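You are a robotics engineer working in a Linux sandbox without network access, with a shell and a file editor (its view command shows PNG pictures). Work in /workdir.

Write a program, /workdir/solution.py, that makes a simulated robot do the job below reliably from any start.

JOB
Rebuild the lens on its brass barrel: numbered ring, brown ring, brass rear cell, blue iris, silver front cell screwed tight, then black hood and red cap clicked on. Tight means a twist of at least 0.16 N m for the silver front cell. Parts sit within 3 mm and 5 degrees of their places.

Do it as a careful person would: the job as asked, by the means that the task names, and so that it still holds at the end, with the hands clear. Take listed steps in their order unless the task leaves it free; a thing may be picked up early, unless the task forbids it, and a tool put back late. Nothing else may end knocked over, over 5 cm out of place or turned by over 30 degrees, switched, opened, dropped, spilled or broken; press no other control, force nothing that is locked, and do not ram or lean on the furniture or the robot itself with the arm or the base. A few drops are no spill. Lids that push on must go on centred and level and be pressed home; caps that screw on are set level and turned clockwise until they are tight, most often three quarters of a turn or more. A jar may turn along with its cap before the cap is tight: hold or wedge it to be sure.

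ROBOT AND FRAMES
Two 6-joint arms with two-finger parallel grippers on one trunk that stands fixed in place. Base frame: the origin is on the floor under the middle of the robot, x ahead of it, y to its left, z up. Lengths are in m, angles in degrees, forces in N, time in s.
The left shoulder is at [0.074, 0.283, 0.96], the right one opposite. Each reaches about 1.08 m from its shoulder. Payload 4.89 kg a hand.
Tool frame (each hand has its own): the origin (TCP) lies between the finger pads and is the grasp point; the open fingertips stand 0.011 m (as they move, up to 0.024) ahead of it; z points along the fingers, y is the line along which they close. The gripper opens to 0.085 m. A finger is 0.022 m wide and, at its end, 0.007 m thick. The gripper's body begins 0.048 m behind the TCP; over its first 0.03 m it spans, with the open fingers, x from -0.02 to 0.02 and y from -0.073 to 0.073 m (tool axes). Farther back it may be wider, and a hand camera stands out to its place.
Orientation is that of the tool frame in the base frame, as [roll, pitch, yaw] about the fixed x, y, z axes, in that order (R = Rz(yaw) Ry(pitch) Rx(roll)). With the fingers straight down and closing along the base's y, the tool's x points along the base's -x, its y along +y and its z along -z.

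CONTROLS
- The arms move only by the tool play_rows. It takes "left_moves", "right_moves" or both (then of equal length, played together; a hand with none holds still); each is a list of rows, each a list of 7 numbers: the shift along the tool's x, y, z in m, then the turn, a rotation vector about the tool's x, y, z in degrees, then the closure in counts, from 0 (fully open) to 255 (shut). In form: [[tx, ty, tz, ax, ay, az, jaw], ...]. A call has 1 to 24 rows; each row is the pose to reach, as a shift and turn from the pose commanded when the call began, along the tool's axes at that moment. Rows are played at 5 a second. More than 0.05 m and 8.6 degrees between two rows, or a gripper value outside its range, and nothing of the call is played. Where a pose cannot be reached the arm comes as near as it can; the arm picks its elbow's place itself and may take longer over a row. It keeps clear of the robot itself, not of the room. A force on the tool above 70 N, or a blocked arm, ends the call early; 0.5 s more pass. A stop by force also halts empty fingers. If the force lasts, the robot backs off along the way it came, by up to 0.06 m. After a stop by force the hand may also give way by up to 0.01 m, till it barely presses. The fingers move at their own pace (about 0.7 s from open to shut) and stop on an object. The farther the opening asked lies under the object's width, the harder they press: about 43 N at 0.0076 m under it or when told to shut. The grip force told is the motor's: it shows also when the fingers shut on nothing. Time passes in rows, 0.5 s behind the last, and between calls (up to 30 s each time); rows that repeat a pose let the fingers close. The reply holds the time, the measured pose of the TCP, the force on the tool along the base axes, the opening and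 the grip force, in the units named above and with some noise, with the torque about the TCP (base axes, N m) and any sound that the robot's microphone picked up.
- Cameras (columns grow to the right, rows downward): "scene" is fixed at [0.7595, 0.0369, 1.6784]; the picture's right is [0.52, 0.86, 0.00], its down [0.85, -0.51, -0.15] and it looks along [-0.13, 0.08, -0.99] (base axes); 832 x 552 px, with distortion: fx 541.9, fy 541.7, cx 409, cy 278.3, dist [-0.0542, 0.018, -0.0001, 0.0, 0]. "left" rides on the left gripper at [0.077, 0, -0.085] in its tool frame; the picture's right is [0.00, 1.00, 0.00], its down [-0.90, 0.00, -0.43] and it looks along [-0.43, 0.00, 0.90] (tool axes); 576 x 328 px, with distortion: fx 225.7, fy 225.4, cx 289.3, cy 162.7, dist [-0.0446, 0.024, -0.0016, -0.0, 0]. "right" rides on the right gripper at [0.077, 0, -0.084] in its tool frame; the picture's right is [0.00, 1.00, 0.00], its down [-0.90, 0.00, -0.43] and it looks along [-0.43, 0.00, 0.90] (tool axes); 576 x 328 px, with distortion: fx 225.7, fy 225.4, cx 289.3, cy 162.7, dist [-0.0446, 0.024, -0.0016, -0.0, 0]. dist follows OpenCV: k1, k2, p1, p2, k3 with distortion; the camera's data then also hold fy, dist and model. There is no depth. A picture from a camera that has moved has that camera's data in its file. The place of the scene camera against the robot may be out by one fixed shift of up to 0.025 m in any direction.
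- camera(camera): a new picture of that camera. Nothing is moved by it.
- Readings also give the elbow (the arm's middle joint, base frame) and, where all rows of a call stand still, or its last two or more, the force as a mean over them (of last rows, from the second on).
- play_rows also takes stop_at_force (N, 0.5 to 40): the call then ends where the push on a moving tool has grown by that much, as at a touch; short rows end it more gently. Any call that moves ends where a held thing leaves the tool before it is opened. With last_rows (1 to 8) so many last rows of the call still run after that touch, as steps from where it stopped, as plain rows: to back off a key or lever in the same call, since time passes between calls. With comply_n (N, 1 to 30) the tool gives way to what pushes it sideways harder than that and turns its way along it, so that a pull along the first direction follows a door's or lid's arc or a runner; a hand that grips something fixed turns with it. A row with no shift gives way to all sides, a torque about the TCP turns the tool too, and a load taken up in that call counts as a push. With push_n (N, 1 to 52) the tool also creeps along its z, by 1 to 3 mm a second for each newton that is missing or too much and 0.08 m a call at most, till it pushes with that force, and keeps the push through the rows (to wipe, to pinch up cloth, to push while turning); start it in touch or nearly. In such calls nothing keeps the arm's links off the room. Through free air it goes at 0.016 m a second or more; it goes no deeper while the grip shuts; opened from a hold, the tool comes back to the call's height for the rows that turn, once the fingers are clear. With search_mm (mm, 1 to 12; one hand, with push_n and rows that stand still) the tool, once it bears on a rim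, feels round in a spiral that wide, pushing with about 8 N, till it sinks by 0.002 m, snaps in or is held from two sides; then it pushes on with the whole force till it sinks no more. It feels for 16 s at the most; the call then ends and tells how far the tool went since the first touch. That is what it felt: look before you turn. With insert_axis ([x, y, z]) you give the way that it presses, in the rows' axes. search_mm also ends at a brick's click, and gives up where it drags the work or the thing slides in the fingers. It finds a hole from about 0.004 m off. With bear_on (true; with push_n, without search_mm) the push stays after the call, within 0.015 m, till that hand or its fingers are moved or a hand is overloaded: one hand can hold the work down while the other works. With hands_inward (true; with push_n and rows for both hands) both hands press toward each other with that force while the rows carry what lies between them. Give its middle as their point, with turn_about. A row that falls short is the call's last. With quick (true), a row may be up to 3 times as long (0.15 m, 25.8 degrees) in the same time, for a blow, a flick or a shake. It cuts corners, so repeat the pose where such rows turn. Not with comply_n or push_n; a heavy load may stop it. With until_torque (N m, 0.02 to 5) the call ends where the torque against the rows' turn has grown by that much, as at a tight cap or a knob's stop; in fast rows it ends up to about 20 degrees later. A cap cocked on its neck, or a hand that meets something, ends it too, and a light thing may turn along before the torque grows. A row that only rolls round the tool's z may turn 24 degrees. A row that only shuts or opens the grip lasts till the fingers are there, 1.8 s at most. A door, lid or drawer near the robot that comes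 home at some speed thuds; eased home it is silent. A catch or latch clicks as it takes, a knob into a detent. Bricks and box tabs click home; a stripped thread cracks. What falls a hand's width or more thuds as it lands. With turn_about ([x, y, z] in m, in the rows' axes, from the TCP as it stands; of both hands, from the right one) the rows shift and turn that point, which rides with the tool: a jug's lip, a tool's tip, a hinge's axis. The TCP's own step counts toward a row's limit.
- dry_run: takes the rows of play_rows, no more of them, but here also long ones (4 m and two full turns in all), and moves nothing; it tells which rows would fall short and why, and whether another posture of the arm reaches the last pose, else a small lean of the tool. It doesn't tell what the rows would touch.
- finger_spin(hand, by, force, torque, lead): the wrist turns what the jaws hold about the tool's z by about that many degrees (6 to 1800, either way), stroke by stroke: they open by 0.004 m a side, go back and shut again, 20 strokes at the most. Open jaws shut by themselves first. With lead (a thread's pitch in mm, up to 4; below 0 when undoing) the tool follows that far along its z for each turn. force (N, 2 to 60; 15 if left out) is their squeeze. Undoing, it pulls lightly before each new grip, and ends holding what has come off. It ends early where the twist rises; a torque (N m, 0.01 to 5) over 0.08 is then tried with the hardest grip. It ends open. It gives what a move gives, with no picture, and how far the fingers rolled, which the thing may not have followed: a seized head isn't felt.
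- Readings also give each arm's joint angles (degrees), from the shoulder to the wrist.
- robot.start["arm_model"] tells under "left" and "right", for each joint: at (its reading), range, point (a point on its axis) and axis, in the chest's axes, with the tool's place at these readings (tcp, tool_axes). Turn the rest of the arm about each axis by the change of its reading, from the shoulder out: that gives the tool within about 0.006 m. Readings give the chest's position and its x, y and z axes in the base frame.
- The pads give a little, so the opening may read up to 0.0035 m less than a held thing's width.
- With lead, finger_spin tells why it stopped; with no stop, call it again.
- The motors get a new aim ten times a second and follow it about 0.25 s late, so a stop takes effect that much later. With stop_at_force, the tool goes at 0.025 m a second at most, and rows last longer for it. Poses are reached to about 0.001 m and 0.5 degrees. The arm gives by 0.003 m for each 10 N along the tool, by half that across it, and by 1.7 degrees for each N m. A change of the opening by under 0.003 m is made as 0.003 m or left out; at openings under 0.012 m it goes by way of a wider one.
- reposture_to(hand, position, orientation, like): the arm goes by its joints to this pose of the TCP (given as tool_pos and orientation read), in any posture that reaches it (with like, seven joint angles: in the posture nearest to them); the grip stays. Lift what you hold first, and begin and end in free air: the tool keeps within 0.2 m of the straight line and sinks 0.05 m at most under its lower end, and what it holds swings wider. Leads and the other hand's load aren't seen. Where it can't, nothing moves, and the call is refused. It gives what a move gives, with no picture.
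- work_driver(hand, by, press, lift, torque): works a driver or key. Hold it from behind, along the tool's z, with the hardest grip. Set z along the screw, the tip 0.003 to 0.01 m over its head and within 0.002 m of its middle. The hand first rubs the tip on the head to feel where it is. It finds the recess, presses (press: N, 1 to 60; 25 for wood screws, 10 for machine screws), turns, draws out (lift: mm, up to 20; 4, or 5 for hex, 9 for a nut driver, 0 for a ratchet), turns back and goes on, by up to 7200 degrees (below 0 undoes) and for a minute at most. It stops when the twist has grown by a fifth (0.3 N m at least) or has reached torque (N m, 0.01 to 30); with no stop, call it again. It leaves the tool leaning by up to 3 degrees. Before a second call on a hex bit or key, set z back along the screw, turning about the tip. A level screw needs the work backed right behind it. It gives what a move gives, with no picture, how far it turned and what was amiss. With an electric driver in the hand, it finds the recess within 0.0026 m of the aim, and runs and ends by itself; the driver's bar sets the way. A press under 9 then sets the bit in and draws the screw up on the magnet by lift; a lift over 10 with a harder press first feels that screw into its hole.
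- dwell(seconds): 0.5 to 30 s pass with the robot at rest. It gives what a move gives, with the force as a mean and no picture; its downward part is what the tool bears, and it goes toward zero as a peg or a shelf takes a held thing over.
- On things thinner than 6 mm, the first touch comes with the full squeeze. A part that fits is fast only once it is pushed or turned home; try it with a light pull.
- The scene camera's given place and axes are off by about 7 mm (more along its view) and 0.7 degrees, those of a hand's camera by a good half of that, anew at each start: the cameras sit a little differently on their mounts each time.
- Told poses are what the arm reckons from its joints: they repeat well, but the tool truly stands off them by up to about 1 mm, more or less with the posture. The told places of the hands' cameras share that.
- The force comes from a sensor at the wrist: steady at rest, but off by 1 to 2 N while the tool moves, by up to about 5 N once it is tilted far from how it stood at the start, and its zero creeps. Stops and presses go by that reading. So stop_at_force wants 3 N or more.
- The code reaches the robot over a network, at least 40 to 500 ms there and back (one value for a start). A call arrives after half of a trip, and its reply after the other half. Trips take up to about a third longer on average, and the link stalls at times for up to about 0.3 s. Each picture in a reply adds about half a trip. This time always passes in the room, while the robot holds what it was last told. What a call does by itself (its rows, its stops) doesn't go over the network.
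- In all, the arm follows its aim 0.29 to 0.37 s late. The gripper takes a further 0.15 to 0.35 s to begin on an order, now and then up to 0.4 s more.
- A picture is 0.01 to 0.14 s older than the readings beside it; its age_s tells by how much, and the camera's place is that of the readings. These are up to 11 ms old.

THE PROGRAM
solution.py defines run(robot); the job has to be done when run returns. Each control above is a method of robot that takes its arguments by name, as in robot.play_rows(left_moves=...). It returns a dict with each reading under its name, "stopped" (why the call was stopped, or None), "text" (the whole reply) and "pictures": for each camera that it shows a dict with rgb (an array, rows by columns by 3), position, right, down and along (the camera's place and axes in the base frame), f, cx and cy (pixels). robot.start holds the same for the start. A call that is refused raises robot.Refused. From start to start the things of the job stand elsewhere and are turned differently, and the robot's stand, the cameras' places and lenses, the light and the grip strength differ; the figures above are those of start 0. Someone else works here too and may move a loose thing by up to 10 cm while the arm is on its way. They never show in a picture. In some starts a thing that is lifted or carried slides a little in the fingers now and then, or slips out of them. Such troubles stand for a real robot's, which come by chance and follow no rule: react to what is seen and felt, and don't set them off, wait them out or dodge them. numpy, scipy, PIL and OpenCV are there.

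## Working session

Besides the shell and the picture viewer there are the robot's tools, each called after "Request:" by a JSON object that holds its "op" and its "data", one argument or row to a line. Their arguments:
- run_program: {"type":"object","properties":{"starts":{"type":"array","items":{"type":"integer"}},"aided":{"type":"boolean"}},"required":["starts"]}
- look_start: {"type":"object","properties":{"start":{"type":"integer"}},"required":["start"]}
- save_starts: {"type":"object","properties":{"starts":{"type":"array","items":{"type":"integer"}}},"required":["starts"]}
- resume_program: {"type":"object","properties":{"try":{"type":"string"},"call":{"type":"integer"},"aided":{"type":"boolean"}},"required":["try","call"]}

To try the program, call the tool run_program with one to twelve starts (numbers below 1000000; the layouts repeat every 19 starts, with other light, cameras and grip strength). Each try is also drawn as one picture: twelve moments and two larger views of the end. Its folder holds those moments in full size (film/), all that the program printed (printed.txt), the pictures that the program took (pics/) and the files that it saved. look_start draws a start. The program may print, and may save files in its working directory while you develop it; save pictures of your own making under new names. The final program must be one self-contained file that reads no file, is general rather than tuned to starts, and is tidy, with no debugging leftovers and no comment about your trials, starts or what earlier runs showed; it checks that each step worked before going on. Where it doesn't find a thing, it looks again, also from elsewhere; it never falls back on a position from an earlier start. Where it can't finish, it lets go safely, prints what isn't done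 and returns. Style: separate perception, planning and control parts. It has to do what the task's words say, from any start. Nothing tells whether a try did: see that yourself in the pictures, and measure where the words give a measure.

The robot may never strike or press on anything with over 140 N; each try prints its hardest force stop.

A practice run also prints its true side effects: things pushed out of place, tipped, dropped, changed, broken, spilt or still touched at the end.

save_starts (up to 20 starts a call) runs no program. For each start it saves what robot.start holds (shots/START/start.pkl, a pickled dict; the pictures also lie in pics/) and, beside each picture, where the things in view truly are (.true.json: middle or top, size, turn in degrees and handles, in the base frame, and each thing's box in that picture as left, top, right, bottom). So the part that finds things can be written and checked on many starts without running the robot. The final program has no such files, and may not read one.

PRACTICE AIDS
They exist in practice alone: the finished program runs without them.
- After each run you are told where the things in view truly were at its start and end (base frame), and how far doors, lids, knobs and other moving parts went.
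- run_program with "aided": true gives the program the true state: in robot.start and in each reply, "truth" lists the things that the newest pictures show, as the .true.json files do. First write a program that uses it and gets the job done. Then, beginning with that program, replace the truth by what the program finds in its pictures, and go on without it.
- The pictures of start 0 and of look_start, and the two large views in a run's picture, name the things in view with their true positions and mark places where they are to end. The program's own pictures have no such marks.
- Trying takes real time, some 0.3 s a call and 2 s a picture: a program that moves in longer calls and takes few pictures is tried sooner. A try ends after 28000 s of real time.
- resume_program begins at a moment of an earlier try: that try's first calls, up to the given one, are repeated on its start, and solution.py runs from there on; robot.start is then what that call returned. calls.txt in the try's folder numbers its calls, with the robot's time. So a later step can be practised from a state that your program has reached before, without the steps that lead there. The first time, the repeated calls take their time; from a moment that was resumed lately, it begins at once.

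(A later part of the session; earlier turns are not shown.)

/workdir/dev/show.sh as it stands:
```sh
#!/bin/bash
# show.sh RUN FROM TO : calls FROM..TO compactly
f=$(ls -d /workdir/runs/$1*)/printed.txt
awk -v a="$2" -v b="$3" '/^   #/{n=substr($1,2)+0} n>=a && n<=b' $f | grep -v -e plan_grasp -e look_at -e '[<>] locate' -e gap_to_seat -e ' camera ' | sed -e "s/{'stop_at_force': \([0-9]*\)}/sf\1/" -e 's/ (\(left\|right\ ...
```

Request:
{"op": "run_program", "data": {
  "starts": [0,4,5,9],
  "aided": true
}}

```text
start 0: the program ran to its end; ended at 496 s after 246 calls; force stops 0; side effects: none; picture: runs/012_start0/film.png
truly, at the start (base frame, m): numbered aperture ring middle [0.711, 0.03, 0.746], turned -18.0 degrees; brown focus ring middle [0.872, 0.069, 0.75], turned -27.0 degrees; brass rear cell middle [0.898, -0.02, 0.749], turned -135.0 degrees; blue iris middle [0.546, 0.147, 0.747], turned -65.0 degrees; silver front cell middle [0.643, 0.249, 0.755], turned -147.0 degrees; short black hood middle [0.802, -0.058, 0.752], turned -38.0 degrees; red slip cap middle [0.745, 0.222, 0.746], turned -57.0 degrees; drying dish middle [0.799, 0.333, 0.761], turned -45.0 degrees; silica gel jar lid middle [0.926, 0.474, 0.84], turned -30.0 degrees; silica gel jar middle [0.926, 0.474, 0.792], turned -30.0 degrees
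truly, at the end (base frame, m): numbered aperture ring middle [0.785, 0.113, 0.766], turned -69.0 degrees; brown focus ring middle [0.785, 0.113, 0.782], turned 5.0 degrees; silver front cell middle [0.785, 0.113, 0.807], turned -148.0 degrees; short black hood middle [0.785, 0.113, 0.827], turned -2.0 degrees; red slip cap middle [0.785, 0.113, 0.836], turned -6.0 degrees; drying dish middle [0.799, 0.333, 0.761], turned -45.0 degrees
truly, parts that move: lens cleaner pump head slides from 0 (shut) to 5 (open) mm: -0 at the start, -0 to -0 on the way, -0 at the end; grey filter case lid turns from 0 (shut) to 125 (open) degrees: -0 at the start, -0 to -0 on the way, -0 at the end
 [784.9, 113.5, 853.2] [179.8, 0.1, 166.7] F [0.3, -0.1, 0.1] M [0.0, 0.03, 0.03] w 68.4 0.1  
 > click (red cap)
   #232 t474 l 2x[-0.0, -0.0, -15.0][0, 0, 0, 51]  -> [784.7, 113.6, 867.8] [179.8, 0.1, 166.7] F [0.8, -0.3, 0.0] M [0.03, 0.11, -0.01] w 68.4 0.0  
   #233 t476 l 2x[-0.2, 0.2, -0.1][0, 0, 0, 255]  -> [784.8, 113.7, 868.1] [-179.7, -0.1, 166.7] F [0.4, -0.3, -0.2] M [0.04, 0.05, -0.01] w 0.0 31.7  
   #234 t477 l 2x[-0.1, 0.0, -0.8][0, 0, 0, 255] {'stop_at_force': 6} -> [784.8, 113.7, 868.6] [-179.7, -0.1, 166.7] F [0.3, 0.1, -0.6] M [-0.02, 0.05, -0.02] w 0.0 32.1  
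   #235 t478 l 2x[0.0, 0.0, 0.0][0, 0, 0, 255]  -> [784.8, 113.7, 868.6] [-179.7, -0.1, 166.7] F [-0.2, 0.0, -0.6] M [-0.01, -0.03, -0.02] w 0.0 31.5  
   #236 t481 l 8x[0.0, 0.0, 0.0][0, 0, 0, 255] {'push_n': 20} -> [785.4, 113.4, 866.6] [-179.8, 0.2, 166.7] F [-2.8, 1.8, 20.2] M [0.08, 0.22, 0.0] w 0.0 33.6  
   #237 t483 l 8x[0.0, 0.0, 0.0][0, 0, 0, 255] {'push_n': 30} -> [785.1, 114.0, 865.2] [-179.8, 0.2, 166.7] F [-6.6, 2.5, 30.2] M [0.1, 0.26, 0.0] w 0.0 33.0  ['heard: snap']
   #238 t486 l 8x[0.0, 0.0, 0.0][0, 0, 0, 255] {'push_n': 2} -> [785.0, 114.1, 865.8] [-179.7, 0.0, 166.7] F [-0.1, -0.1, 2.3] M [0.03, 0.04, 0.0] w 0.0 32.6  
 < click  = True (0.0s) 
 > gap_to_seat (red cap)
 > feel_top (0.042,0.1019,0.008)
   #239 t487 l 2x[0.0, -0.0, -8.2][0, 0, 0, 255]  -> [784.8, 113.8, 873.7] [179.8, 0.1, 166.7] F [0.7, 0.0, -0.9] M [0.0, 0.1, -0.01] w 0.0 31.4  
   #240 t488 l 2x[-0.2, -0.3, 1.6][0, 0, 0, 130]  -> [785.5, 113.5, 871.6] [179.8, 0.1, 167.3] F [0.5, -0.8, -0.7] M [0.11, 0.08, 0.01] w 41.6 0.1  
   #241 t489 l 3x[0.1, 0.0, 3.8][0, 0, 0, 130] {'stop_at_force': 4} -> [785.5, 113.4, 868.3] [-179.9, 0.0, 166.9] F [0.5, -0.5, -0.3] M [0.05, 0.09, 0.02] w 41.6 0.0  
   #242 t491 l 11x[0.0, 0.0, 12.0][0, 0, 0, 130] {'stop_at_force': 4} -> [785.3, 113.4, 864.4] [-179.9, 0.0, 166.9] F [0.9, -1.2, 1.1] M [0.2, 0.12, 0.02] w 41.6 0.4 stopped in row 7 (left hand): the force on the tool changed by as much as was asked; the commanded pose now lies on the row's line, as far along as th 
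 < feel_top  = 0.1019 (0.0s) 
 < gap_to_seat  = -2.714e-05 (0.0s) 
   #243 t493 l 4x[-0.0, -0.1, -60.0][0, 0, 0, 130]  -> [785.7, 113.0, 924.5] [-179.9, 0.0, 166.9] F [0.9, -0.8, -0.6] M [0.1, 0.13, -0.01] w 41.6 0.1  
   #244 t496 l 13x[337.9, 236.2, -155.7][0, 0, -30, 130]  -> [510.3, 419.5, 1080.0] [-180.0, 0.0, -162.5] F [0.8, -0.4, -0.4] M [0.07, 0.13, 0.0] w 41.6 0.1  
The lens is rebuilt.

start 4: the program ran to its end; ended at 202 s after 99 calls; force stops 0; side effects: none; picture: runs/012_start4/film.png
truly, at the start (base frame, m): numbered aperture ring middle [0.744, 0.082, 0.746], turned 161.0 degrees; brown focus ring middle [0.811, 0.009, 0.75], turned -60.0 degrees; brass rear cell middle [1.05, -0.131, 0.749], turned 54.0 degrees; blue iris middle [0.66, 0.143, 0.747], turned -40.0 degrees; silver front cell middle [0.705, 0.255, 0.755], turned 20.0 degrees; short black hood middle [0.952, 0.066, 0.752], turned 92.0 degrees; red slip cap middle [0.806, 0.233, 0.746], turned -41.0 degrees; drying dish middle [0.87, 0.332, 0.761], turned -45.0 degrees
truly, at the end (base frame, m): numbered aperture ring middle [0.856, 0.113, 0.766], turned -165.0 degrees; brown focus ring middle [0.855, 0.113, 0.782], turned -129.0 degrees; brass rear cell middle [1.05, -0.131, 0.749], turned 54.0 degrees; blue iris middle [0.66, 0.143, 0.747], turned -40.0 degrees; silver front cell middle [0.705, 0.255, 0.755], turned 20.0 degrees; short black hood middle [0.952, 0.066, 0.752], turned 92.0 degrees; red slip cap middle [0.806, 0.233, 0.746], turned -41.0 degrees
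truly, parts that move: lens cleaner pump head slides from 0 (shut) to 5 (open) mm: -0 at the start, -0 to -0 on the way, -0 at the end; grey filter case lid turns from 0 (shut) to 125 (open) degrees: -0 at the start, -0 to -0 on the way, -0 at the end
 < find_shape (brass rear cell,[1050.36, -131.82, 740.33]) = S([1050.48, -131.88, 740.33] lean 0.0 m 1.00) (0.1s)   TRUTH [1.05, -0.131, 0.749] z [0.74, 0.759] tilt 0
 < look_at  = (S([1050.48, -131.88, 740.33] lean 0.0 m 1.00),View) (0.2s) 
 > note (brass rear cell,[1050.48, -131.88, 740.33])
 < locate  = <<run_path>.Clutter object at 0x7feae8ee0fc0> (0.2s) 
 > plan_grasp (brass rear cell,[1050.48, -131.88, 740.33],<<run_path>.Clutter object at 0x7feae8ee0fc0>)
 < plan_grasp  = (right,P([1043.34, -132.98, 776.08] y9 t30)) (0.1s) 
 > plan_spot (brass rear cell,<<run_path>.Clutter object at 0x7feae8ee0fc0>)
brass rear cell: there is no free spot for it
 > recover (brass rear cell)
   #94 t193 r 2x[0.0, 0.0, 0.0][0, 0, 0, 2]  -> [1043.7, -132.8, 865.5] [179.8, 29.9, -171.5] F [0.4, 1.1, 0.8] M [-0.16, 0.15, -0.12] w 85.1 0.0  
 > fit (brass rear cell)
 > take (brass rear cell)
 > locate (brass rear cell)
 > look_at (brass rear cell,[1050.48, -131.88, 740.33],0.02)
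 > plan_grasp (brass rear cell,[1050.48, -131.88, 740.33])
 < plan_grasp  = (right,P([1043.34, -132.98, 776.08] y9 t30)) (0.1s) 
   #95 t195 r 2x[0.0, -0.1, -0.0][0, 0, 0, 2]  -> [1043.7, -132.8, 865.5] [179.8, 29.9, -171.5] F [0.1, 1.2, 0.7] M [-0.18, 0.12, -0.13] w 85.1 0.0  
   #96 camera right pic 26
 < find_shape (brass rear cell,[1050.48, -131.88, 740.33]) = S([1050.46, -131.8, 740.33] lean 0.0 m 1.00) (0.1s)   TRUTH [1.05, -0.131, 0.749] z [0.74, 0.759] tilt 0
 < look_at  = (S([1050.46, -131.8, 740.33] lean 0.0 m 1.00),View) (0.2s) 
 > note (brass rear cell,[1050.46, -131.8, 740.33])
 < locate  = <<run_path>.Clutter object at 0x7feae9487e30> (0.2s) 
 > plan_grasp (brass rear cell,[1050.46, -131.8, 740.33],<<run_path>.Clutter object at 0x7feae9487e30>)
 < plan_grasp  = (right,P([1043.77, -137.17, 775.77] y39 t35)) (0.1s) 
 > plan_spot (brass rear cell,<<run_path>.Clutter object at 0x7feae9487e30>)
brass rear cell: there is no free spot for it
 > recover (brass rear cell)
   #97 t196 r 2x[0.0, 0.0, 0.0][0, 0, 0, 2]  -> [1043.7, -132.8, 865.6] [179.8, 29.9, -171.5] F [0.4, 1.2, 0.6] M [-0.18, 0.14, -0.13] w 85.1 0.0  
   #98 t198 r 2x[-5.2, 0.1, -8.5][0, 0, 0, 2]  -> [1043.7, -132.8, 875.2] [179.8, 29.9, -171.5] F [1.0, 0.5, 0.7] M [-0.09, 0.23, -0.07] w 85.1 0.1  
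   #99 t202 r 17x[392.6, -204.0, -462.0][7, 29, 25, 2]  -> [510.0, -420.4, 1079.4] [-179.9, 0.2, 162.7] F [0.1, -0.1, 0.5] M [0.03, 0.01, 0.0] w 85.1 0.0  
Not done: brass rear cell, blue iris, silver front cell, black hood, red cap

start 5: the program ran to its end; ended at 337 s after 178 calls; force stops 0; side effects: none; picture: runs/012_start5/film.png
truly, at the start (base frame, m): numbered aperture ring middle [0.57, -0.013, 0.746], turned -59.0 degrees; brown focus ring middle [0.637, -0.11, 0.75], turned -66.0 degrees; brass rear cell middle [0.769, -0.123, 0.749], turned -81.0 degrees; blue iris middle [0.491, 0.023, 0.747], turned -72.0 degrees; silver front cell middle [0.562, 0.116, 0.755], turned -29.0 degrees; short black hood middle [0.807, -0.185, 0.752], turned -36.0 degrees; red slip cap middle [0.629, 0.053, 0.746], turned -50.0 degrees; drying dish middle [0.728, 0.191, 0.761], turned -45.0 degrees; silica gel jar lid middle [0.855, 0.333, 0.84], turned -30.0 degrees
truly, at the end (base frame, m): numbered aperture ring middle [0.715, -0.028, 0.766], turned -64.0 degrees; brown focus ring middle [0.714, -0.028, 0.782], turned -106.0 degrees; brass rear cell middle [0.714, -0.028, 0.801], turned 2.0 degrees; silver front cell middle [0.714, -0.028, 0.808], turned 124.0 degrees; short black hood middle [0.807, -0.185, 0.752], turned -36.0 degrees; red slip cap middle [0.629, 0.053, 0.746], turned -50.0 degrees
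, 0, 114]  -> [714.7, -28.6, 820.7] [-179.7, 0.1, -4.5] F [0.2, 1.0, 0.6] M [-0.11, 0.06, 0.01] w 51.7 31.4  
   #163 t307 r 17x[-0.1, -0.2, -0.1][0, 0, 170, 114] {'push_n': 4, 'until_torque': 0.1} -> [714.5, -28.5, 820.2] [-179.9, 0.2, -174.5] F [-0.7, 0.4, 5.5] M [-0.09, 0.08, 0.04] w 51.7 31.7  
   #164 t310 r 15x[-0.1, -0.1, 0.2][0, 0, 140, 114] {'push_n': 4, 'until_torque': 0.1} -> [714.8, -28.4, 820.1] [180.0, 0.0, 45.6] F [-0.1, 0.8, 3.4] M [-0.12, 0.04, 0.05] w 51.7 31.9  
   #165 t312 r 2x[0.0, 0.0, 0.0][0, 0, 0, 61]  -> [714.5, -28.6, 818.5] [180.0, 0.0, 45.6] F [0.3, 0.8, 0.6] M [-0.13, 0.05, 0.01] w 64.9 0.1  
   #166 t314 r 8x[-0.0, -0.2, 0.9][0, 0, -155, 61]  -> [714.5, -28.7, 817.2] [180.0, 0.1, -159.3] F [0.4, 0.7, 0.4] M [-0.12, 0.07, 0.01] w 64.9 0.0  
   #167 t316 r 8x[-0.1, -0.2, -0.9][0, 0, -155, 61]  -> [714.9, -28.6, 818.9] [180.0, 0.1, -4.1] F [0.5, 1.0, 0.6] M [-0.16, 0.08, 0.02] w 64.9 0.0  
   #168 t317 r 1x[0.0, 0.0, 0.0][0, 0, 0, 61]  -> [714.8, -28.5, 818.9] [-180.0, 0.1, -4.4] F [0.5, 1.1, 0.5] M [-0.17, 0.08, 0.01] w 64.9 0.1  
   #169 t319 r 2x[0.0, 0.0, 0.0][0, 0, 0, 114]  -> [714.9, -28.5, 818.9] [179.9, 0.1, -4.3] F [0.5, 0.9, 0.6] M [-0.16, 0.07, 0.02] w 50.8 28.1  
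   #170 t324 r 17x[0.1, 0.2, -0.8][0, 0, 165, 114] {'push_n': 4, 'until_torque': 0.1} -> [714.6, -28.5, 818.6] [-179.9, 0.2, -168.9] F [-1.8, 2.7, 3.3] M [-0.15, 0.04, 0.04] w 50.8 27.9  
   #171 t327 r 16x[0.0, -0.2, -0.7][0, 0, 145, 114] {'push_n': 4, 'until_torque': 0.1} -> [715.0, -28.7, 818.0] [180.0, 0.0, 45.9] F [-1.5, 2.8, 3.7] M [-0.13, 0.05, 0.05] w 50.8 27.6  
   #172 t329 r 2x[0.0, 0.0, 0.0][0, 0, 0, 61]  -> [715.4, -29.3, 817.0] [180.0, 0.0, 45.8] F [0.3, 0.9, 1.0] M [-0.15, 0.06, 0.01] w 64.5 0.1  
silver front cell: a move was refused: row 1 steps farther than a row can; nothing moved
 > recover (silver front cell)
   #173 t330 r 2x[0.0, 0.0, 0.0][0, 0, 0, 61]  -> [715.4, -29.3, 817.0] [180.0, 0.0, 45.8] F [0.2, 0.9, 0.8] M [-0.15, 0.06, 0.02] w 64.5 0.0  
   #174 t331 r 3x[0.1, 0.7, -41.1][0, 0, 0, 61]  -> [715.7, -30.5, 857.7] [180.0, 0.0, 45.8] F [0.0, 1.1, 0.2] M [-0.18, 0.0, 0.01] w 64.5 0.1  
   #175 t332 r 3x[0.0, 0.0, -33.8][0, 0, 0, 61]  -> [715.6, -30.0, 892.1] [180.0, 0.0, 45.8] F [0.3, 0.7, 0.2] M [-0.12, 0.05, 0.01] w 64.5 0.1  
   #176 t337 r 18x[-422.7, 124.1, -188.4][0, 0, -117, 61]  -> [510.6, -420.6, 1078.7] [179.6, 0.0, 163.0] F [0.6, 0.7, 0.4] M [-0.1, 0.1, 0.0] w 64.5 0.1  
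Not done: silver front cell, black hood, red cap

start 9: the program ran to its end; ended at 230 s after 108 calls; force stops 0; side effects: none; picture: runs/012_start9/film.png
truly, at the start (base frame, m): numbered aperture ring middle [0.484, 0.058, 0.746], turned 27.0 degrees; brown focus ring middle [0.783, -0.042, 0.75], turned -40.0 degrees; brass rear cell middle [0.876, -0.135, 0.749], turned 35.0 degrees; blue iris middle [0.479, 0.157, 0.747], turned 136.0 degrees; silver front cell middle [0.528, 0.222, 0.755], turned -55.0 degrees; short black hood middle [0.652, -0.062, 0.752], turned 76.0 degrees; red slip cap middle [0.591, 0.138, 0.746], turned -55.0 degrees; silica gel jar lid middle [0.785, 0.403, 0.84], turned -30.0 degrees; silica gel jar middle [0.785, 0.403, 0.792], turned -30.0 degrees; drying dish middle [0.658, 0.262, 0.761], turned -45.0 degrees; lens cleaner pump head middle [0.976, 0.24, 0.875], slid to -0.0 (shut 0.0, open 0.005)
truly, at the end (base frame, m): numbered aperture ring middle [0.644, 0.042, 0.766], turned 62.0 degrees; brown focus ring middle [0.643, 0.042, 0.782], turned 8.0 degrees; brass rear cell middle [0.77, -0.11, 0.751], turned -3.0 degrees; blue iris middle [0.479, 0.157, 0.747], turned 136.0 degrees; silver front cell middle [0.528, 0.222, 0.755], turned -55.0 degrees; short black hood middle [0.652, -0.062, 0.752], turned 76.0 degrees; red slip cap middle [0.591, 0.138, 0.746], turned -55.0 degrees; silica gel jar lid middle [0.785, 0.403, 0.84], turned -30.0 degrees; drying dish middle [0.658, 0.262, 0.761], turned -45.0 degrees; silica gel jar middle [0.785, 0.403, 0.792], turned -30.0 degrees
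truly, parts that move: lens cleaner pump head slides from 0 (shut) to 5 (open) mm: -0 at the start, -0 to -0 on the way, -0 at the end; grey filter case lid turns from 0 (shut) to 125 (open) degrees: -0 at the start, -0 to -0 on the way, -0 at the end
0.1, 162.6] F [0.4, -0.1, -0.5] M [0.03, 0.06, 0.0] w 84.8 0.1  
   #98 camera scene pic 25
 < scene_view  = View (0.1s) 
 < find_shape (brass rear cell,[643.37, 42.5, 740.12]) = None (0.3s)   TRUTH [0.77, -0.11, 0.751] z [0.739, 0.763] tilt 90
brass rear cell: it was not found
 > recover (brass rear cell)
   #99 t214 r 2x[0.0, 0.0, 0.0][0, 0, 0, 2]  -> [509.7, -419.2, 1080.1] [-179.9, 0.1, 162.6] F [0.2, 0.1, -0.5] M [-0.01, 0.04, 0.0] w 84.8 0.1  
 > fit (brass rear cell)
 > take (brass rear cell)
 > locate (brass rear cell)
 > look_at (brass rear cell,[722.7, -18.8, 740.12],0.02)
 > plan_grasp (brass rear cell,[722.7, -18.8, 740.12])
 < plan_grasp  = (right,P([722.7, -18.8, 773.58] y6 t0)) (0.0s) 
   #100 t218 r 18x[-83.3, 446.2, 218.7][0, 0, -24, 2]  -> [722.5, -17.8, 860.7] [180.0, -0.1, -174.0] F [-0.2, -0.5, 0.0] M [0.07, -0.02, 0.02] w 84.8 0.0  
   #101 camera right pic 26
 < find_shape (brass rear cell,[722.7, -18.8, 740.12]) = None (0.1s)   TRUTH [0.77, -0.11, 0.751] z [0.739, 0.763] tilt 90
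 < look_at  = (None,View) (0.2s) 
 > look_at (brass rear cell,[722.7, -18.8, 740.12],0.15)
 > plan_grasp (brass rear cell,[722.7, -18.8, 740.12])
 < plan_grasp  = (right,P([722.7, -18.8, 773.58] y6 t0)) (0.0s) 
   #102 t221 r 6x[0.1, 0.7, -130.2][0, 0, 0, 2]  -> [722.4, -18.2, 991.6] [180.0, -0.1, -174.0] F [0.6, -0.1, 0.0] M [0.02, 0.07, -0.01] w 84.8 0.1  
   #103 t222 r 2x[-0.1, -0.9, 0.2][0, 0, 0, 2]  -> [722.5, -18.2, 991.5] [180.0, -0.1, -174.0] F [0.2, -0.5, 0.0] M [0.08, 0.01, 0.0] w 84.8 0.1  
   #104 camera right pic 27
 < find_shape (brass rear cell,[722.7, -18.8, 740.12]) = None (0.1s)   TRUTH [0.77, -0.11, 0.751] z [0.739, 0.763] tilt 90
 < look_at  = (None,View) (0.1s) 
 > scene_view ()
   #105 t227 r 13x[254.3, -376.2, -88.6][0, 0, 23, 2]  -> [511.2, -420.5, 1079.4] [-180.0, -0.1, 162.6] F [0.1, -0.4, 0.1] M [0.06, 0.03, 0.02] w 84.8 0.1  
   #106 camera scene pic 28
 < scene_view  = View (0.1s) 
 < find_shape (brass rear cell,[643.37, 42.5, 740.12]) = None (0.3s)   TRUTH [0.77, -0.11, 0.751] z [0.739, 0.763] tilt 90
brass rear cell: it was not found
 > recover (brass rear cell)
   #107 t229 r 2x[0.0, 0.0, 0.0][0, 0, 0, 2]  -> [511.2, -420.4, 1079.5] [-180.0, -0.1, 162.7] F [0.0, -0.6, 0.1] M [0.09, 0.0, 0.0] w 84.8 0.1  
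   #108 t230 r 2x[0.3, 0.1, -0.2][0, 0, 0, 2]  -> [511.2, -420.4, 1079.5] [-180.0, -0.1, 162.7] F [0.1, -0.7, 0.1] M [0.1, 0.03, 0.01] w 84.8 0.1  
Not done: brass rear cell, blue iris, silver front cell, black hood, red cap
```

```bash
cd /workdir; ls runs
for s in 0 4 5 9; do echo == $s; grep -v '^ ' runs/012_start$s/printed.txt; grep -e 'heard' -e 'search_mm' -e 'gap_to_seat  =' -e find_held runs/012_start$s/printed.txt | cut -c1-330; done
```

```text
002_start0
003_start0
004_start0
005_start0
006_start0
007_start0
010_start0
011_start0
012_start0
012_start4
012_start5
012_start9
== 0
silver front cell: a move was refused: row 1 steps farther than a row can; nothing moved
silver front cell: a move was refused: row 1 steps farther than a row can; nothing moved
The lens is rebuilt.
 < find_held (numbered ring,[784.99, 113.22, 829.22]) = None (0.2s)   TRUTH [0.785, 0.113, 0.835] z [0.829, 0.841] tilt 0
 < gap_to_seat  = -0.0004043 (0.0s) 
 < find_held (brown ring,[784.86, 114.03, 828.02]) = S([785.19, 113.95, 827.52] lean 0.6 m 0.84) (0.1s)   TRUTH [0.785, 0.114, 0.837] z [0.827, 0.848] tilt 1
 < gap_to_seat  = -0.0007614 (0.0s) 
 < find_held (brass rear cell,[785.08, 113.25, 820.62]) = S([784.15, 113.51, 822.18] lean 0.6 m 0.99) (0.1s)   TRUTH [0.785, 0.113, 0.83] z [0.82, 0.839] tilt 0
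 < gap_to_seat  = -0.0001857 (0.0s) 
 < find_held (blue iris,[785.5, 113.45, 839.02]) = S([785.05, 113.6, 839.11] lean 1.0 m 0.93) (0.1s)   TRUTH [0.785, 0.113, 0.845] z [0.838, 0.853] tilt 0
 < gap_to_seat  = -9.143e-05 (0.0s) 
 < find_held (silver front cell,[784.88, 113.05, 842.02]) = S([784.98, 113.07, 842.24] lean 0.1 m 1.00) (0.1s)   TRUTH [0.785, 0.113, 0.857] z [0.842, 0.872] tilt 0
 < gap_to_seat  = -0.000805 (0.0s) 
 < find_held (black hood,[785.64, 113.9, 850.72]) = S([786.51, 113.74, 853.26] lean 1.8 m 0.96) (0.1s)   TRUTH [0.786, 0.113, 0.866] z [0.854, 0.878] tilt 0
   #211 t432 l 8x[0.0, 0.0, 0.0][0, 0, 0, 255] {'push_n': 30} -> [785.4, 113.6, 851.7] [180.0, 0.2, 166.9] F [-7.8, 2.3, 29.5] M [0.15, 0.25, 0.06] w 48.8 42.8  ['heard: snap']
 < gap_to_seat  = -0.0002614 (0.0s) 
 < find_held (red cap,[785.21, 113.53, 867.12]) = S([784.8, 113.65, 866.97] lean 1.4 m 0.98) (0.1s)   TRUTH [0.785, 0.113, 0.873] z [0.867, 0.879] tilt 0
   #237 t483 l 8x[0.0, 0.0, 0.0][0, 0, 0, 255] {'push_n': 30} -> [785.1, 114.0, 865.2] [-179.8, 0.2, 166.7] F [-6.6, 2.5, 30.2] M [0.1, 0.26, 0.0] w 0.0 33.0  ['heard: snap']
 < gap_to_seat  = -2.714e-05 (0.0s) 
== 4
brown ring: it is no longer where it was seen
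brass rear cell: there is no free spot for it
brass rear cell: there is no free spot for it
brass rear cell: there is no free spot for it
Not done: brass rear cell, blue iris, silver front cell, black hood, red cap
 < find_held (numbered ring,[855.12, 112.73, 829.13]) = S([853.86, 112.86, 831.62] lean 1.7 m 0.70) (0.2s)   TRUTH [0.856, 0.112, 0.835] z [0.829, 0.841] tilt 0
 < gap_to_seat  = -0.0003786 (0.0s) 
 < find_held (brown ring,[855.36, 112.59, 827.93]) = S([855.54, 112.63, 827.38] lean 1.3 m 0.71) (0.1s)   TRUTH [0.856, 0.112, 0.837] z [0.828, 0.847] tilt 0
   #81 t169 l 4x[0.0, 0.0, 0.0][0, 0, 0, 255] {'push_n': 8, 'search_mm': 3} -> [855.1, 113.2, 794.1] [180.0, 0.6, 167.1] F [0.7, 0.2, 0.6] M [0.01, 0.01, 0.03] w 56.0 44.6 stopped in row 4 (left hand): it sank and bears again, or is held from two sides; the commanded pose is now the measured one ['the left tool went since the fi
 < gap_to_seat  = -0.00077 (0.0s) 
== 5
silver front cell: it is no longer where it was seen
silver front cell: a move was refused: row 1 steps farther than a row can; nothing moved
silver front cell: a move was refused: row 1 steps farther than a row can; nothing moved
Not done: silver front cell, black hood, red cap
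 < find_held (numbered ring,[714.82, -29.17, 828.52]) = S([714.51, -29.53, 829.23] lean 0.4 m 0.91) (0.1s)   TRUTH [0.714, -0.029, 0.835] z [0.828, 0.841] tilt 0
 < gap_to_seat  = -7.857e-05 (0.0s) 
 < find_held (brown ring,[715.18, -28.31, 827.63]) = S([716.03, -27.96, 826.79] lean 0.9 m 0.82) (0.1s)   TRUTH [0.715, -0.028, 0.838] z [0.828, 0.848] tilt 0
 < gap_to_seat  = -0.0006357 (0.0s) 
 < find_held (brass rear cell,[714.93, -29.48, 819.63]) = S([713.8, -30.1, 821.26] lean 2.1 m 0.94) (0.1s)   TRUTH [0.714, -0.029, 0.83] z [0.82, 0.839] tilt 0
 < gap_to_seat  = 5.714e-06 (0.0s) 
 < find_held (blue iris,[714.75, -29.52, 838.13]) = S([714.4, -29.89, 840.98] lean 1.5 m 0.93) (0.1s)   TRUTH [0.714, -0.029, 0.848] z [0.84, 0.855] tilt 1
   #111 t205 r 4x[0.0, 0.0, 0.0][0, 0, 0, 255] {'push_n': 8, 'search_mm': 3} -> [715.0, -29.8, 823.1] [179.3, 0.5, -159.4] F [-0.4, 0.9, 1.6] M [-0.07, 0.02, 0.02] w 30.4 47.6 stopped in row 4 (right hand): it sank and bears again, or is held from two sides; the commanded pose is now the measured one ['the right tool went since 
 < gap_to_seat  = 0.0003 (0.0s) 
 < find_held (silver front cell,[715.75, -28.56, 841.93]) = S([715.52, -28.78, 842.05] lean 0.1 m 1.00) (0.1s)   TRUTH [0.715, -0.028, 0.857] z [0.842, 0.873] tilt 0
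== 9
brass rear cell: stopped in row 7 (right hand): the held thing left the tool; the commanded pose is now the measured one
brass rear cell: it was not found
brass rear cell: it was not found
Not done: brass rear cell, blue iris, silver front cell, black hood, red cap
 < find_held (numbered ring,[643.62, 42.53, 829.32]) = S([642.29, 43.26, 831.69] lean 0.3 m 0.85) (0.2s)   TRUTH [0.644, 0.042, 0.835] z [0.829, 0.841] tilt 0
 < gap_to_seat  = -7.214e-05 (0.0s) 
 < find_held (brown ring,[643.69, 42.92, 827.72]) = S([643.58, 43.19, 827.88] lean 0.9 m 0.82) (0.1s)   TRUTH [0.643, 0.043, 0.838] z [0.828, 0.847] tilt 0
 < gap_to_seat  = -0.0004636 (0.0s) 
```

```bash
cd /workdir && dev/show.sh 012_start9 74 96 260; echo; dev/show.sh 012_start5 128 162 260
```

```text
#74 t165 l 11x[0.1,-0.0,12.0][0,0,0,255] sf4 -> [643.6,42.6,793.5] [-180.0,0.1,158.1] F [0.1,-0.4,0.6] M [0.08,0.0,0.01] w 56.0 37.6 stopped in row 11
#75 t167 l 2x[0,0,0,49]  -> [643.6,42.6,793.5] [-180.0,0.1,158.1] F [-0.1,-0.2,0.5] M [0.06,-0.02,0.01] w 68.9 0.0  
> feel_top (0.042,0.052,0.008)
#76 t168 l 3x[-0.1,-0.0,-31.0][0,0,0,49]  -> [643.4,42.4,824.6] [-180.0,0.1,158.2] F [-0.5,-0.1,-0.3] M [0.05,-0.08,-0.03] w 68.9 0.1  
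#77 t170 l 2x[0.1,-0.1,-5.8][0,0,0,130]  -> [643.5,42.5,830.1] [-180.0,0.1,158.1] F [-0.5,-0.3,-0.5] M [0.06,-0.08,-0.03] w 42.0 0.2  
#78 t173 l 6x[0.0,-0.0,12.0][0,0,0,130] sf4 -> [643.3,42.4,817.8] [-180.0,0.1,158.1] F [-0.1,-0.1,0.4] M [0.05,-0.02,0.01] w 42.0 0.0  
#79 t175 l 11x[0.0,0.0,12.0][0,0,0,130] sf4 -> [643.2,42.3,813.8] [-180.0,0.0,158.1] F [-0.1,-0.4,0.8] M [0.07,-0.03,0.01] w 42.0 0.0 stopped in row 6
< feel_top  = 0.05154 
> fit (brass rear cell)
> take (brass rear cell)
#80 t176 l 4x[0.0,-0.0,-68.5][0,0,0,130]  -> [643.2,42.5,882.8] [-180.0,0.1,158.2] F [-0.3,-0.3,-0.4] M [0.06,-0.06,-0.03] w 42.0 0.1  
#81 t180 l 13x[263.9,301.0,-197.7][0,0,-39,130]  -> [509.9,419.7,1079.5] [180.0,-0.1,-162.8] F [-0.4,-0.9,0.2] M [0.15,-0.06,-0.01] w 42.0 0.0  
#82 t185 r 19x[-264.3,380.7,218.1][0,0,-27,2]  -> [875.3,-133.7,860.5] [179.9,-0.1,-169.6] F [0.7,0.2,0.0] M [-0.03,0.11,0.02] w 84.3 0.0  
< find_shape (brass rear cell,[875.51,-133.75,740.12]) = S([875.62,-134.65,740.12] lean 0.0 m 0.99)   TRUTH [0.876,-0.135,0.749] z [0.74,0.759] tilt 0
> note (brass rear cell,[875.62,-134.65,740.12])
> pick (brass rear cell,P([875.62,-134.65,773.58] y25 t0))
#84 t187 r 4x[-0.0,-0.9,7.8][0,0,-15,151]  -> [876.1,-134.5,853.3] [179.8,-0.1,-154.8] F [-0.4,-0.7,0.3] M [0.1,-0.07,0.02] w 35.3 0.1  
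#85 t190 r 10x[0.1,-0.0,44.6][0,0,0,151] sf6 -> [875.6,-134.2,808.3] [179.8,-0.1,-154.8] F [0.6,-0.6,0.3] M [0.1,0.08,0.02] w 35.3 0.0  
< find_shape (brass rear cell,[875.62,-134.65,740.12]) = S([875.21,-134.7,740.12] lean 0.0 m 1.00)   TRUTH [0.876,-0.135,0.749] z [0.74,0.759] tilt 0
#87 t194 r 13x[0.4,-0.0,34.9][0,0,0,151] sf5 -> [875.2,-135.5,773.5] [-179.8,0.1,-154.8] F [0.0,0.0,-0.3] M [0.0,0.0,0.02] w 35.3 0.1  
> grip (brass rear cell,[875.21,-134.7,740.12])
#88 t196 r 2x[0,0,0,255]  -> [875.2,-135.5,773.6] [-179.8,0.1,-154.3] F [-0.3,-0.4,-0.5] M [0.05,-0.05,0.02] w 21.6 37.7  
> set_on (brass rear cell)
#89 t198 r 4x[0.4,-0.7,-80.5][0,0,0,255]  -> [875.0,-135.2,854.4] [-179.8,0.1,-154.3] F [0.1,0.1,-1.0] M [-0.01,0.02,0.01] w 21.6 37.4  
#90 t200 r 11x[132.0,260.8,-0.4][0,0,-2,255]  -> [722.7,-18.8,853.9] [-179.8,0.3,-152.6] F [0.3,-0.4,-0.9] M [0.07,0.04,0.01] w 0.0 29.3 stopped in row 7 (right hand): the held thing left the tool; the commanded pose is now the measured one 
brass rear cell: stopped in row 7 (right hand): the held thing left the tool; the commanded pose is now the measured one
> recover (brass rear cell)
> fit (brass rear cell)
> take (brass rear cell)
#91 t201 r 2x[-0.1,-0.1,-20.1][0,0,0,255]  -> [722.0,-18.6,873.9] [-179.8,0.3,-152.6] F [0.0,0.0,-1.1] M [0.0,0.02,-0.01] w 0.0 29.2  
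#92 t203 r 5x[-0.1,-0.1,12.8][0,0,21,2]  -> [723.0,-19.1,861.3] [-180.0,0.1,-173.6] F [0.6,-0.4,-0.5] M [0.07,0.09,0.02] w 84.8 0.1  
< find_shape (brass rear cell,[722.7,-18.8,740.12]) = None   TRUTH [0.77,-0.11,0.751] z [0.739,0.763] tilt 90
#94 t206 r 6x[-0.3,-0.2,-130.0][0,0,0,2]  -> [722.6,-19.1,991.1] [-180.0,0.1,-173.6] F [0.3,-0.3,-0.7] M [0.05,0.06,0.0] w 84.8 0.0  
#95 t207 r 2x[0.1,0.3,0.1][0,0,0,2]  -> [722.7,-19.1,991.1] [-180.0,0.1,-173.6] F [0.3,-0.2,-0.6] M [0.03,0.05,0.0] w 84.8 0.1  
< find_shape (brass rear cell,[722.7,-18.8,740.12]) = None   TRUTH [0.77,-0.11,0.751] z [0.739,0.763] tilt 90
> scene_view ()

#128 t228 r 6x[50.7,-36.5,-0.0][0,0,-30,2]  -> [516.7,73.4,874.6] [180.0,-0.2,-144.2] F [0.4,0.9,0.3] M [-0.15,0.06,0.02] w 84.4 0.0  
< find_shape (silver front cell,[516.86,73.21,739.83]) = S([516.35,73.24,739.83] lean 0.0 m 1.00)   TRUTH [0.515,0.074,0.755] z [0.74,0.77] tilt 0
> note (silver front cell,[516.35,73.24,739.83])
> pick (silver front cell,P([516.35,73.24,762.33] y66 t0))
#130 t230 r 6x[0.4,0.2,13.4][0,0,-30,61]  -> [516.9,73.7,861.7] [180.0,-0.3,-114.5] F [0.2,0.7,0.6] M [-0.12,0.05,0.01] w 64.5 0.1  
#131 t233 r 14x[0.1,0.1,64.1][0,0,0,61] sf6 -> [515.9,73.2,798.0] [180.0,-0.3,-114.6] F [0.2,0.8,0.5] M [-0.13,0.05,0.02] w 64.5 0.1  
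< find_shape (silver front cell,[516.35,73.24,739.83]) = S([516.14,73.87,739.83] lean 0.0 m 1.00)   TRUTH [0.515,0.074,0.755] z [0.74,0.77] tilt 0
#133 t236 r 13x[-0.6,0.3,35.2][0,0,0,61] sf5 -> [515.9,73.2,762.3] [-179.8,0.1,-114.1] F [0.0,0.9,0.6] M [-0.14,0.02,0.01] w 64.5 0.1  
> grip (silver front cell,[516.14,73.87,739.83])
#134 t239 r 2x[0,0,0,255]  -> [515.9,73.2,762.5] [-179.7,0.0,-114.1] F [0.1,0.8,1.1] M [-0.16,0.04,0.01] w 51.7 47.2  
> set_on (silver front cell)
#135 t240 r 5x[0.7,-0.1,-102.0][0,0,0,255]  -> [515.7,73.1,864.3] [-179.7,0.0,-114.1] F [0.3,1.0,-1.0] M [-0.16,0.03,0.0] w 51.7 46.8  
#136 t243 r 9x[11.9,-223.4,0.3][0,0,45,255]  -> [715.0,-28.8,864.6] [-179.9,0.2,-159.3] F [0.2,1.0,-0.5] M [-0.16,0.04,0.02] w 51.7 47.1  
> check_hold (silver front cell)
< find_shape (silver front cell,[715.75,-28.56,841.93]) = S([715.48,-28.79,842.08] lean 0.0 m 1.00)   TRUTH [0.715,-0.028,0.857] z [0.842,0.873] tilt 0
< find_held (silver front cell,[715.75,-28.56,841.93]) = S([715.52,-28.78,842.05] lean 0.1 m 1.00)   TRUTH [0.715,-0.028,0.857] z [0.842,0.873] tilt 0
#138 t245 r 7x[0.8,-0.0,19.9][0,0,0,255] sf4 -> [714.8,-28.9,844.3] [-179.9,0.2,-159.3] F [0.4,0.5,-0.3] M [-0.09,0.06,0.02] w 51.7 46.9  
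#139 t250 r 24x[-0.0,0.0,28.6][0,0,0,255] sf4 -> [714.2,-28.7,817.8] [-179.9,0.2,-159.3] F [0.0,0.3,1.2] M [-0.09,0.06,0.02] w 51.7 46.6 stopped in row 24
#140 t252 r 2x[0,0,0,61]  -> [714.2,-28.7,817.8] [-179.9,0.2,-159.3] F [0.1,0.6,0.7] M [-0.09,0.03,0.01] w 64.9 0.0  
> screw (silver front cell)
#141 t253 r 2x[0,0,0,61]  -> [714.2,-28.7,817.8] [-179.9,0.2,-159.3] F [0.4,0.8,0.9] M [-0.13,0.07,0.01] w 64.9 0.1  
#142 t254 r 2x[-0.6,-0.4,-2.5][0,0,0,61]  -> [715.7,-28.9,820.2] [179.7,-0.4,-159.3] F [0.1,0.8,0.2] M [-0.13,0.03,0.02] w 64.9 0.1  
#143 t256 r 8x[0.2,0.1,-0.0][0,0,-155,61]  -> [714.6,-29.5,820.2] [179.7,0.1,-3.9] F [0.4,0.3,0.5] M [-0.06,0.07,0.01] w 64.9 0.0  
#144 t257 r 1x[0,0,0,61]  -> [714.7,-29.5,820.0] [179.7,0.1,-4.1] F [0.4,0.3,0.6] M [-0.05,0.07,0.01] w 64.9 0.0  
#145 t259 r 2x[0,0,0,114]  -> [714.8,-28.6,820.4] [179.9,0.2,-4.1] F [-1.1,2.9,0.7] M [-0.05,0.03,0.0] w 52.1 27.8  
#146 t265 r 17x[-0.0,-0.3,-0.1][0,0,165,114] {'push_n': 4,'until_torque': 0.1} -> [714.8,-28.7,820.1] [180.0,0.3,-168.7] F [-0.2,1.0,2.9] M [-0.11,0.06,0.05] w 52.1 28.2  
#147 t268 r 16x[-0.0,-0.1,0.0][0,0,145,114] {'push_n': 4,'until_torque': 0.1} -> [714.6,-28.7,819.6] [179.9,0.0,45.8] F [0.1,1.0,3.2] M [-0.13,0.08,0.05] w 52.1 27.8  
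#148 t270 r 2x[0,0,0,61]  -> [714.6,-28.8,818.3] [179.9,0.0,45.8] F [0.5,0.9,0.4] M [-0.14,0.08,0.01] w 65.1 0.2  
#149 t272 r 8x[-0.1,-0.1,1.0][0,0,-155,61]  -> [714.6,-28.7,816.8] [179.9,0.1,-159.2] F [0.4,0.5,0.6] M [-0.1,0.07,0.01] w 65.1 0.1  
#150 t275 r 8x[-0.1,-0.1,-1.0][0,0,-155,61]  -> [714.6,-28.8,818.2] [-180.0,0.1,-4.2] F [0.1,0.9,0.3] M [-0.14,0.03,0.01] w 65.1 0.1  
#151 t276 r 1x[0,0,0,61]  -> [714.5,-28.7,818.3] [-180.0,0.1,-4.2] F [0.3,1.1,0.5] M [-0.17,0.05,0.0] w 65.1 0.1  
#152 t278 r 2x[0,0,0,114]  -> [714.5,-28.6,818.4] [-180.0,0.1,-4.2] F [0.1,0.7,0.7] M [-0.11,0.02,0.01] w 52.1 27.7  
#153 t283 r 17x[0.2,0.0,-1.1][0,0,165,114] {'push_n': 4,'until_torque': 0.1} -> [714.5,-28.6,818.0] [-180.0,0.3,-168.8] F [-1.7,2.8,3.1] M [-0.14,0.07,0.05] w 52.1 27.5  
#154 t287 r 16x[-0.2,-0.2,-0.9][0,0,145,114] {'push_n': 4,'until_torque': 0.1} -> [714.5,-28.6,817.7] [179.9,-0.2,45.7] F [-1.8,2.8,2.9] M [-0.12,0.04,0.05] w 52.1 27.4  
#155 t288 r 2x[0,0,0,61]  -> [715.1,-29.4,816.8] [179.9,-0.2,45.7] F [0.1,0.8,0.4] M [-0.12,0.02,0.01] w 65.1 0.1  
silver front cell: a move was refused: row 1 steps farther than a row can; nothing moved
> recover (silver front cell)
#156 t289 r 2x[0,0,0,61]  -> [715.1,-29.3,816.8] [179.9,-0.2,45.7] F [0.1,0.7,0.7] M [-0.11,0.03,0.01] w 65.1 0.0  
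#157 t290 r 3x[-0.2,0.4,-41.0][0,0,0,61]  -> [715.5,-29.3,857.1] [179.9,-0.2,45.7] F [0.4,1.1,0.4] M [-0.17,0.05,0.01] w 65.1 0.1  
> fit (silver front cell)
> screw (silver front cell)
#158 t291 r 2x[0,0,0,61]  -> [715.5,-29.3,856.9] [179.9,-0.2,45.7] F [0.3,0.9,0.3] M [-0.14,0.05,0.01] w 65.1 0.1  
#159 t297 r 24x[-0.3,-0.8,36.8][0,0,-155,61]  -> [714.9,-29.1,820.3] [179.8,-0.2,-159.2] F [0.3,0.8,0.6] M [-0.12,0.05,0.01] w 65.1 0.2  
#160 t299 r 8x[-0.0,0.1,-0.0][0,0,-155,61]  -> [715.0,-29.3,820.5] [-179.9,0.1,-4.4] F [0.5,0.7,0.3] M [-0.1,0.08,0.02] w 65.1 0.1  
#161 t300 r 1x[0,0,0,61]  -> [714.9,-29.3,820.6] [-179.9,0.1,-4.5] F [0.5,0.9,0.6] M [-0.14,0.08,0.02] w 65.1 0.1  
#162 t302 r 2x[0,0,0,114]  -> [714.7,-28.6,820.7] [-179.7,0.1,-4.5] F [0.2,1.0,0.6] M [-0.11,0.06,0.01] w 51.7 31.4  
```

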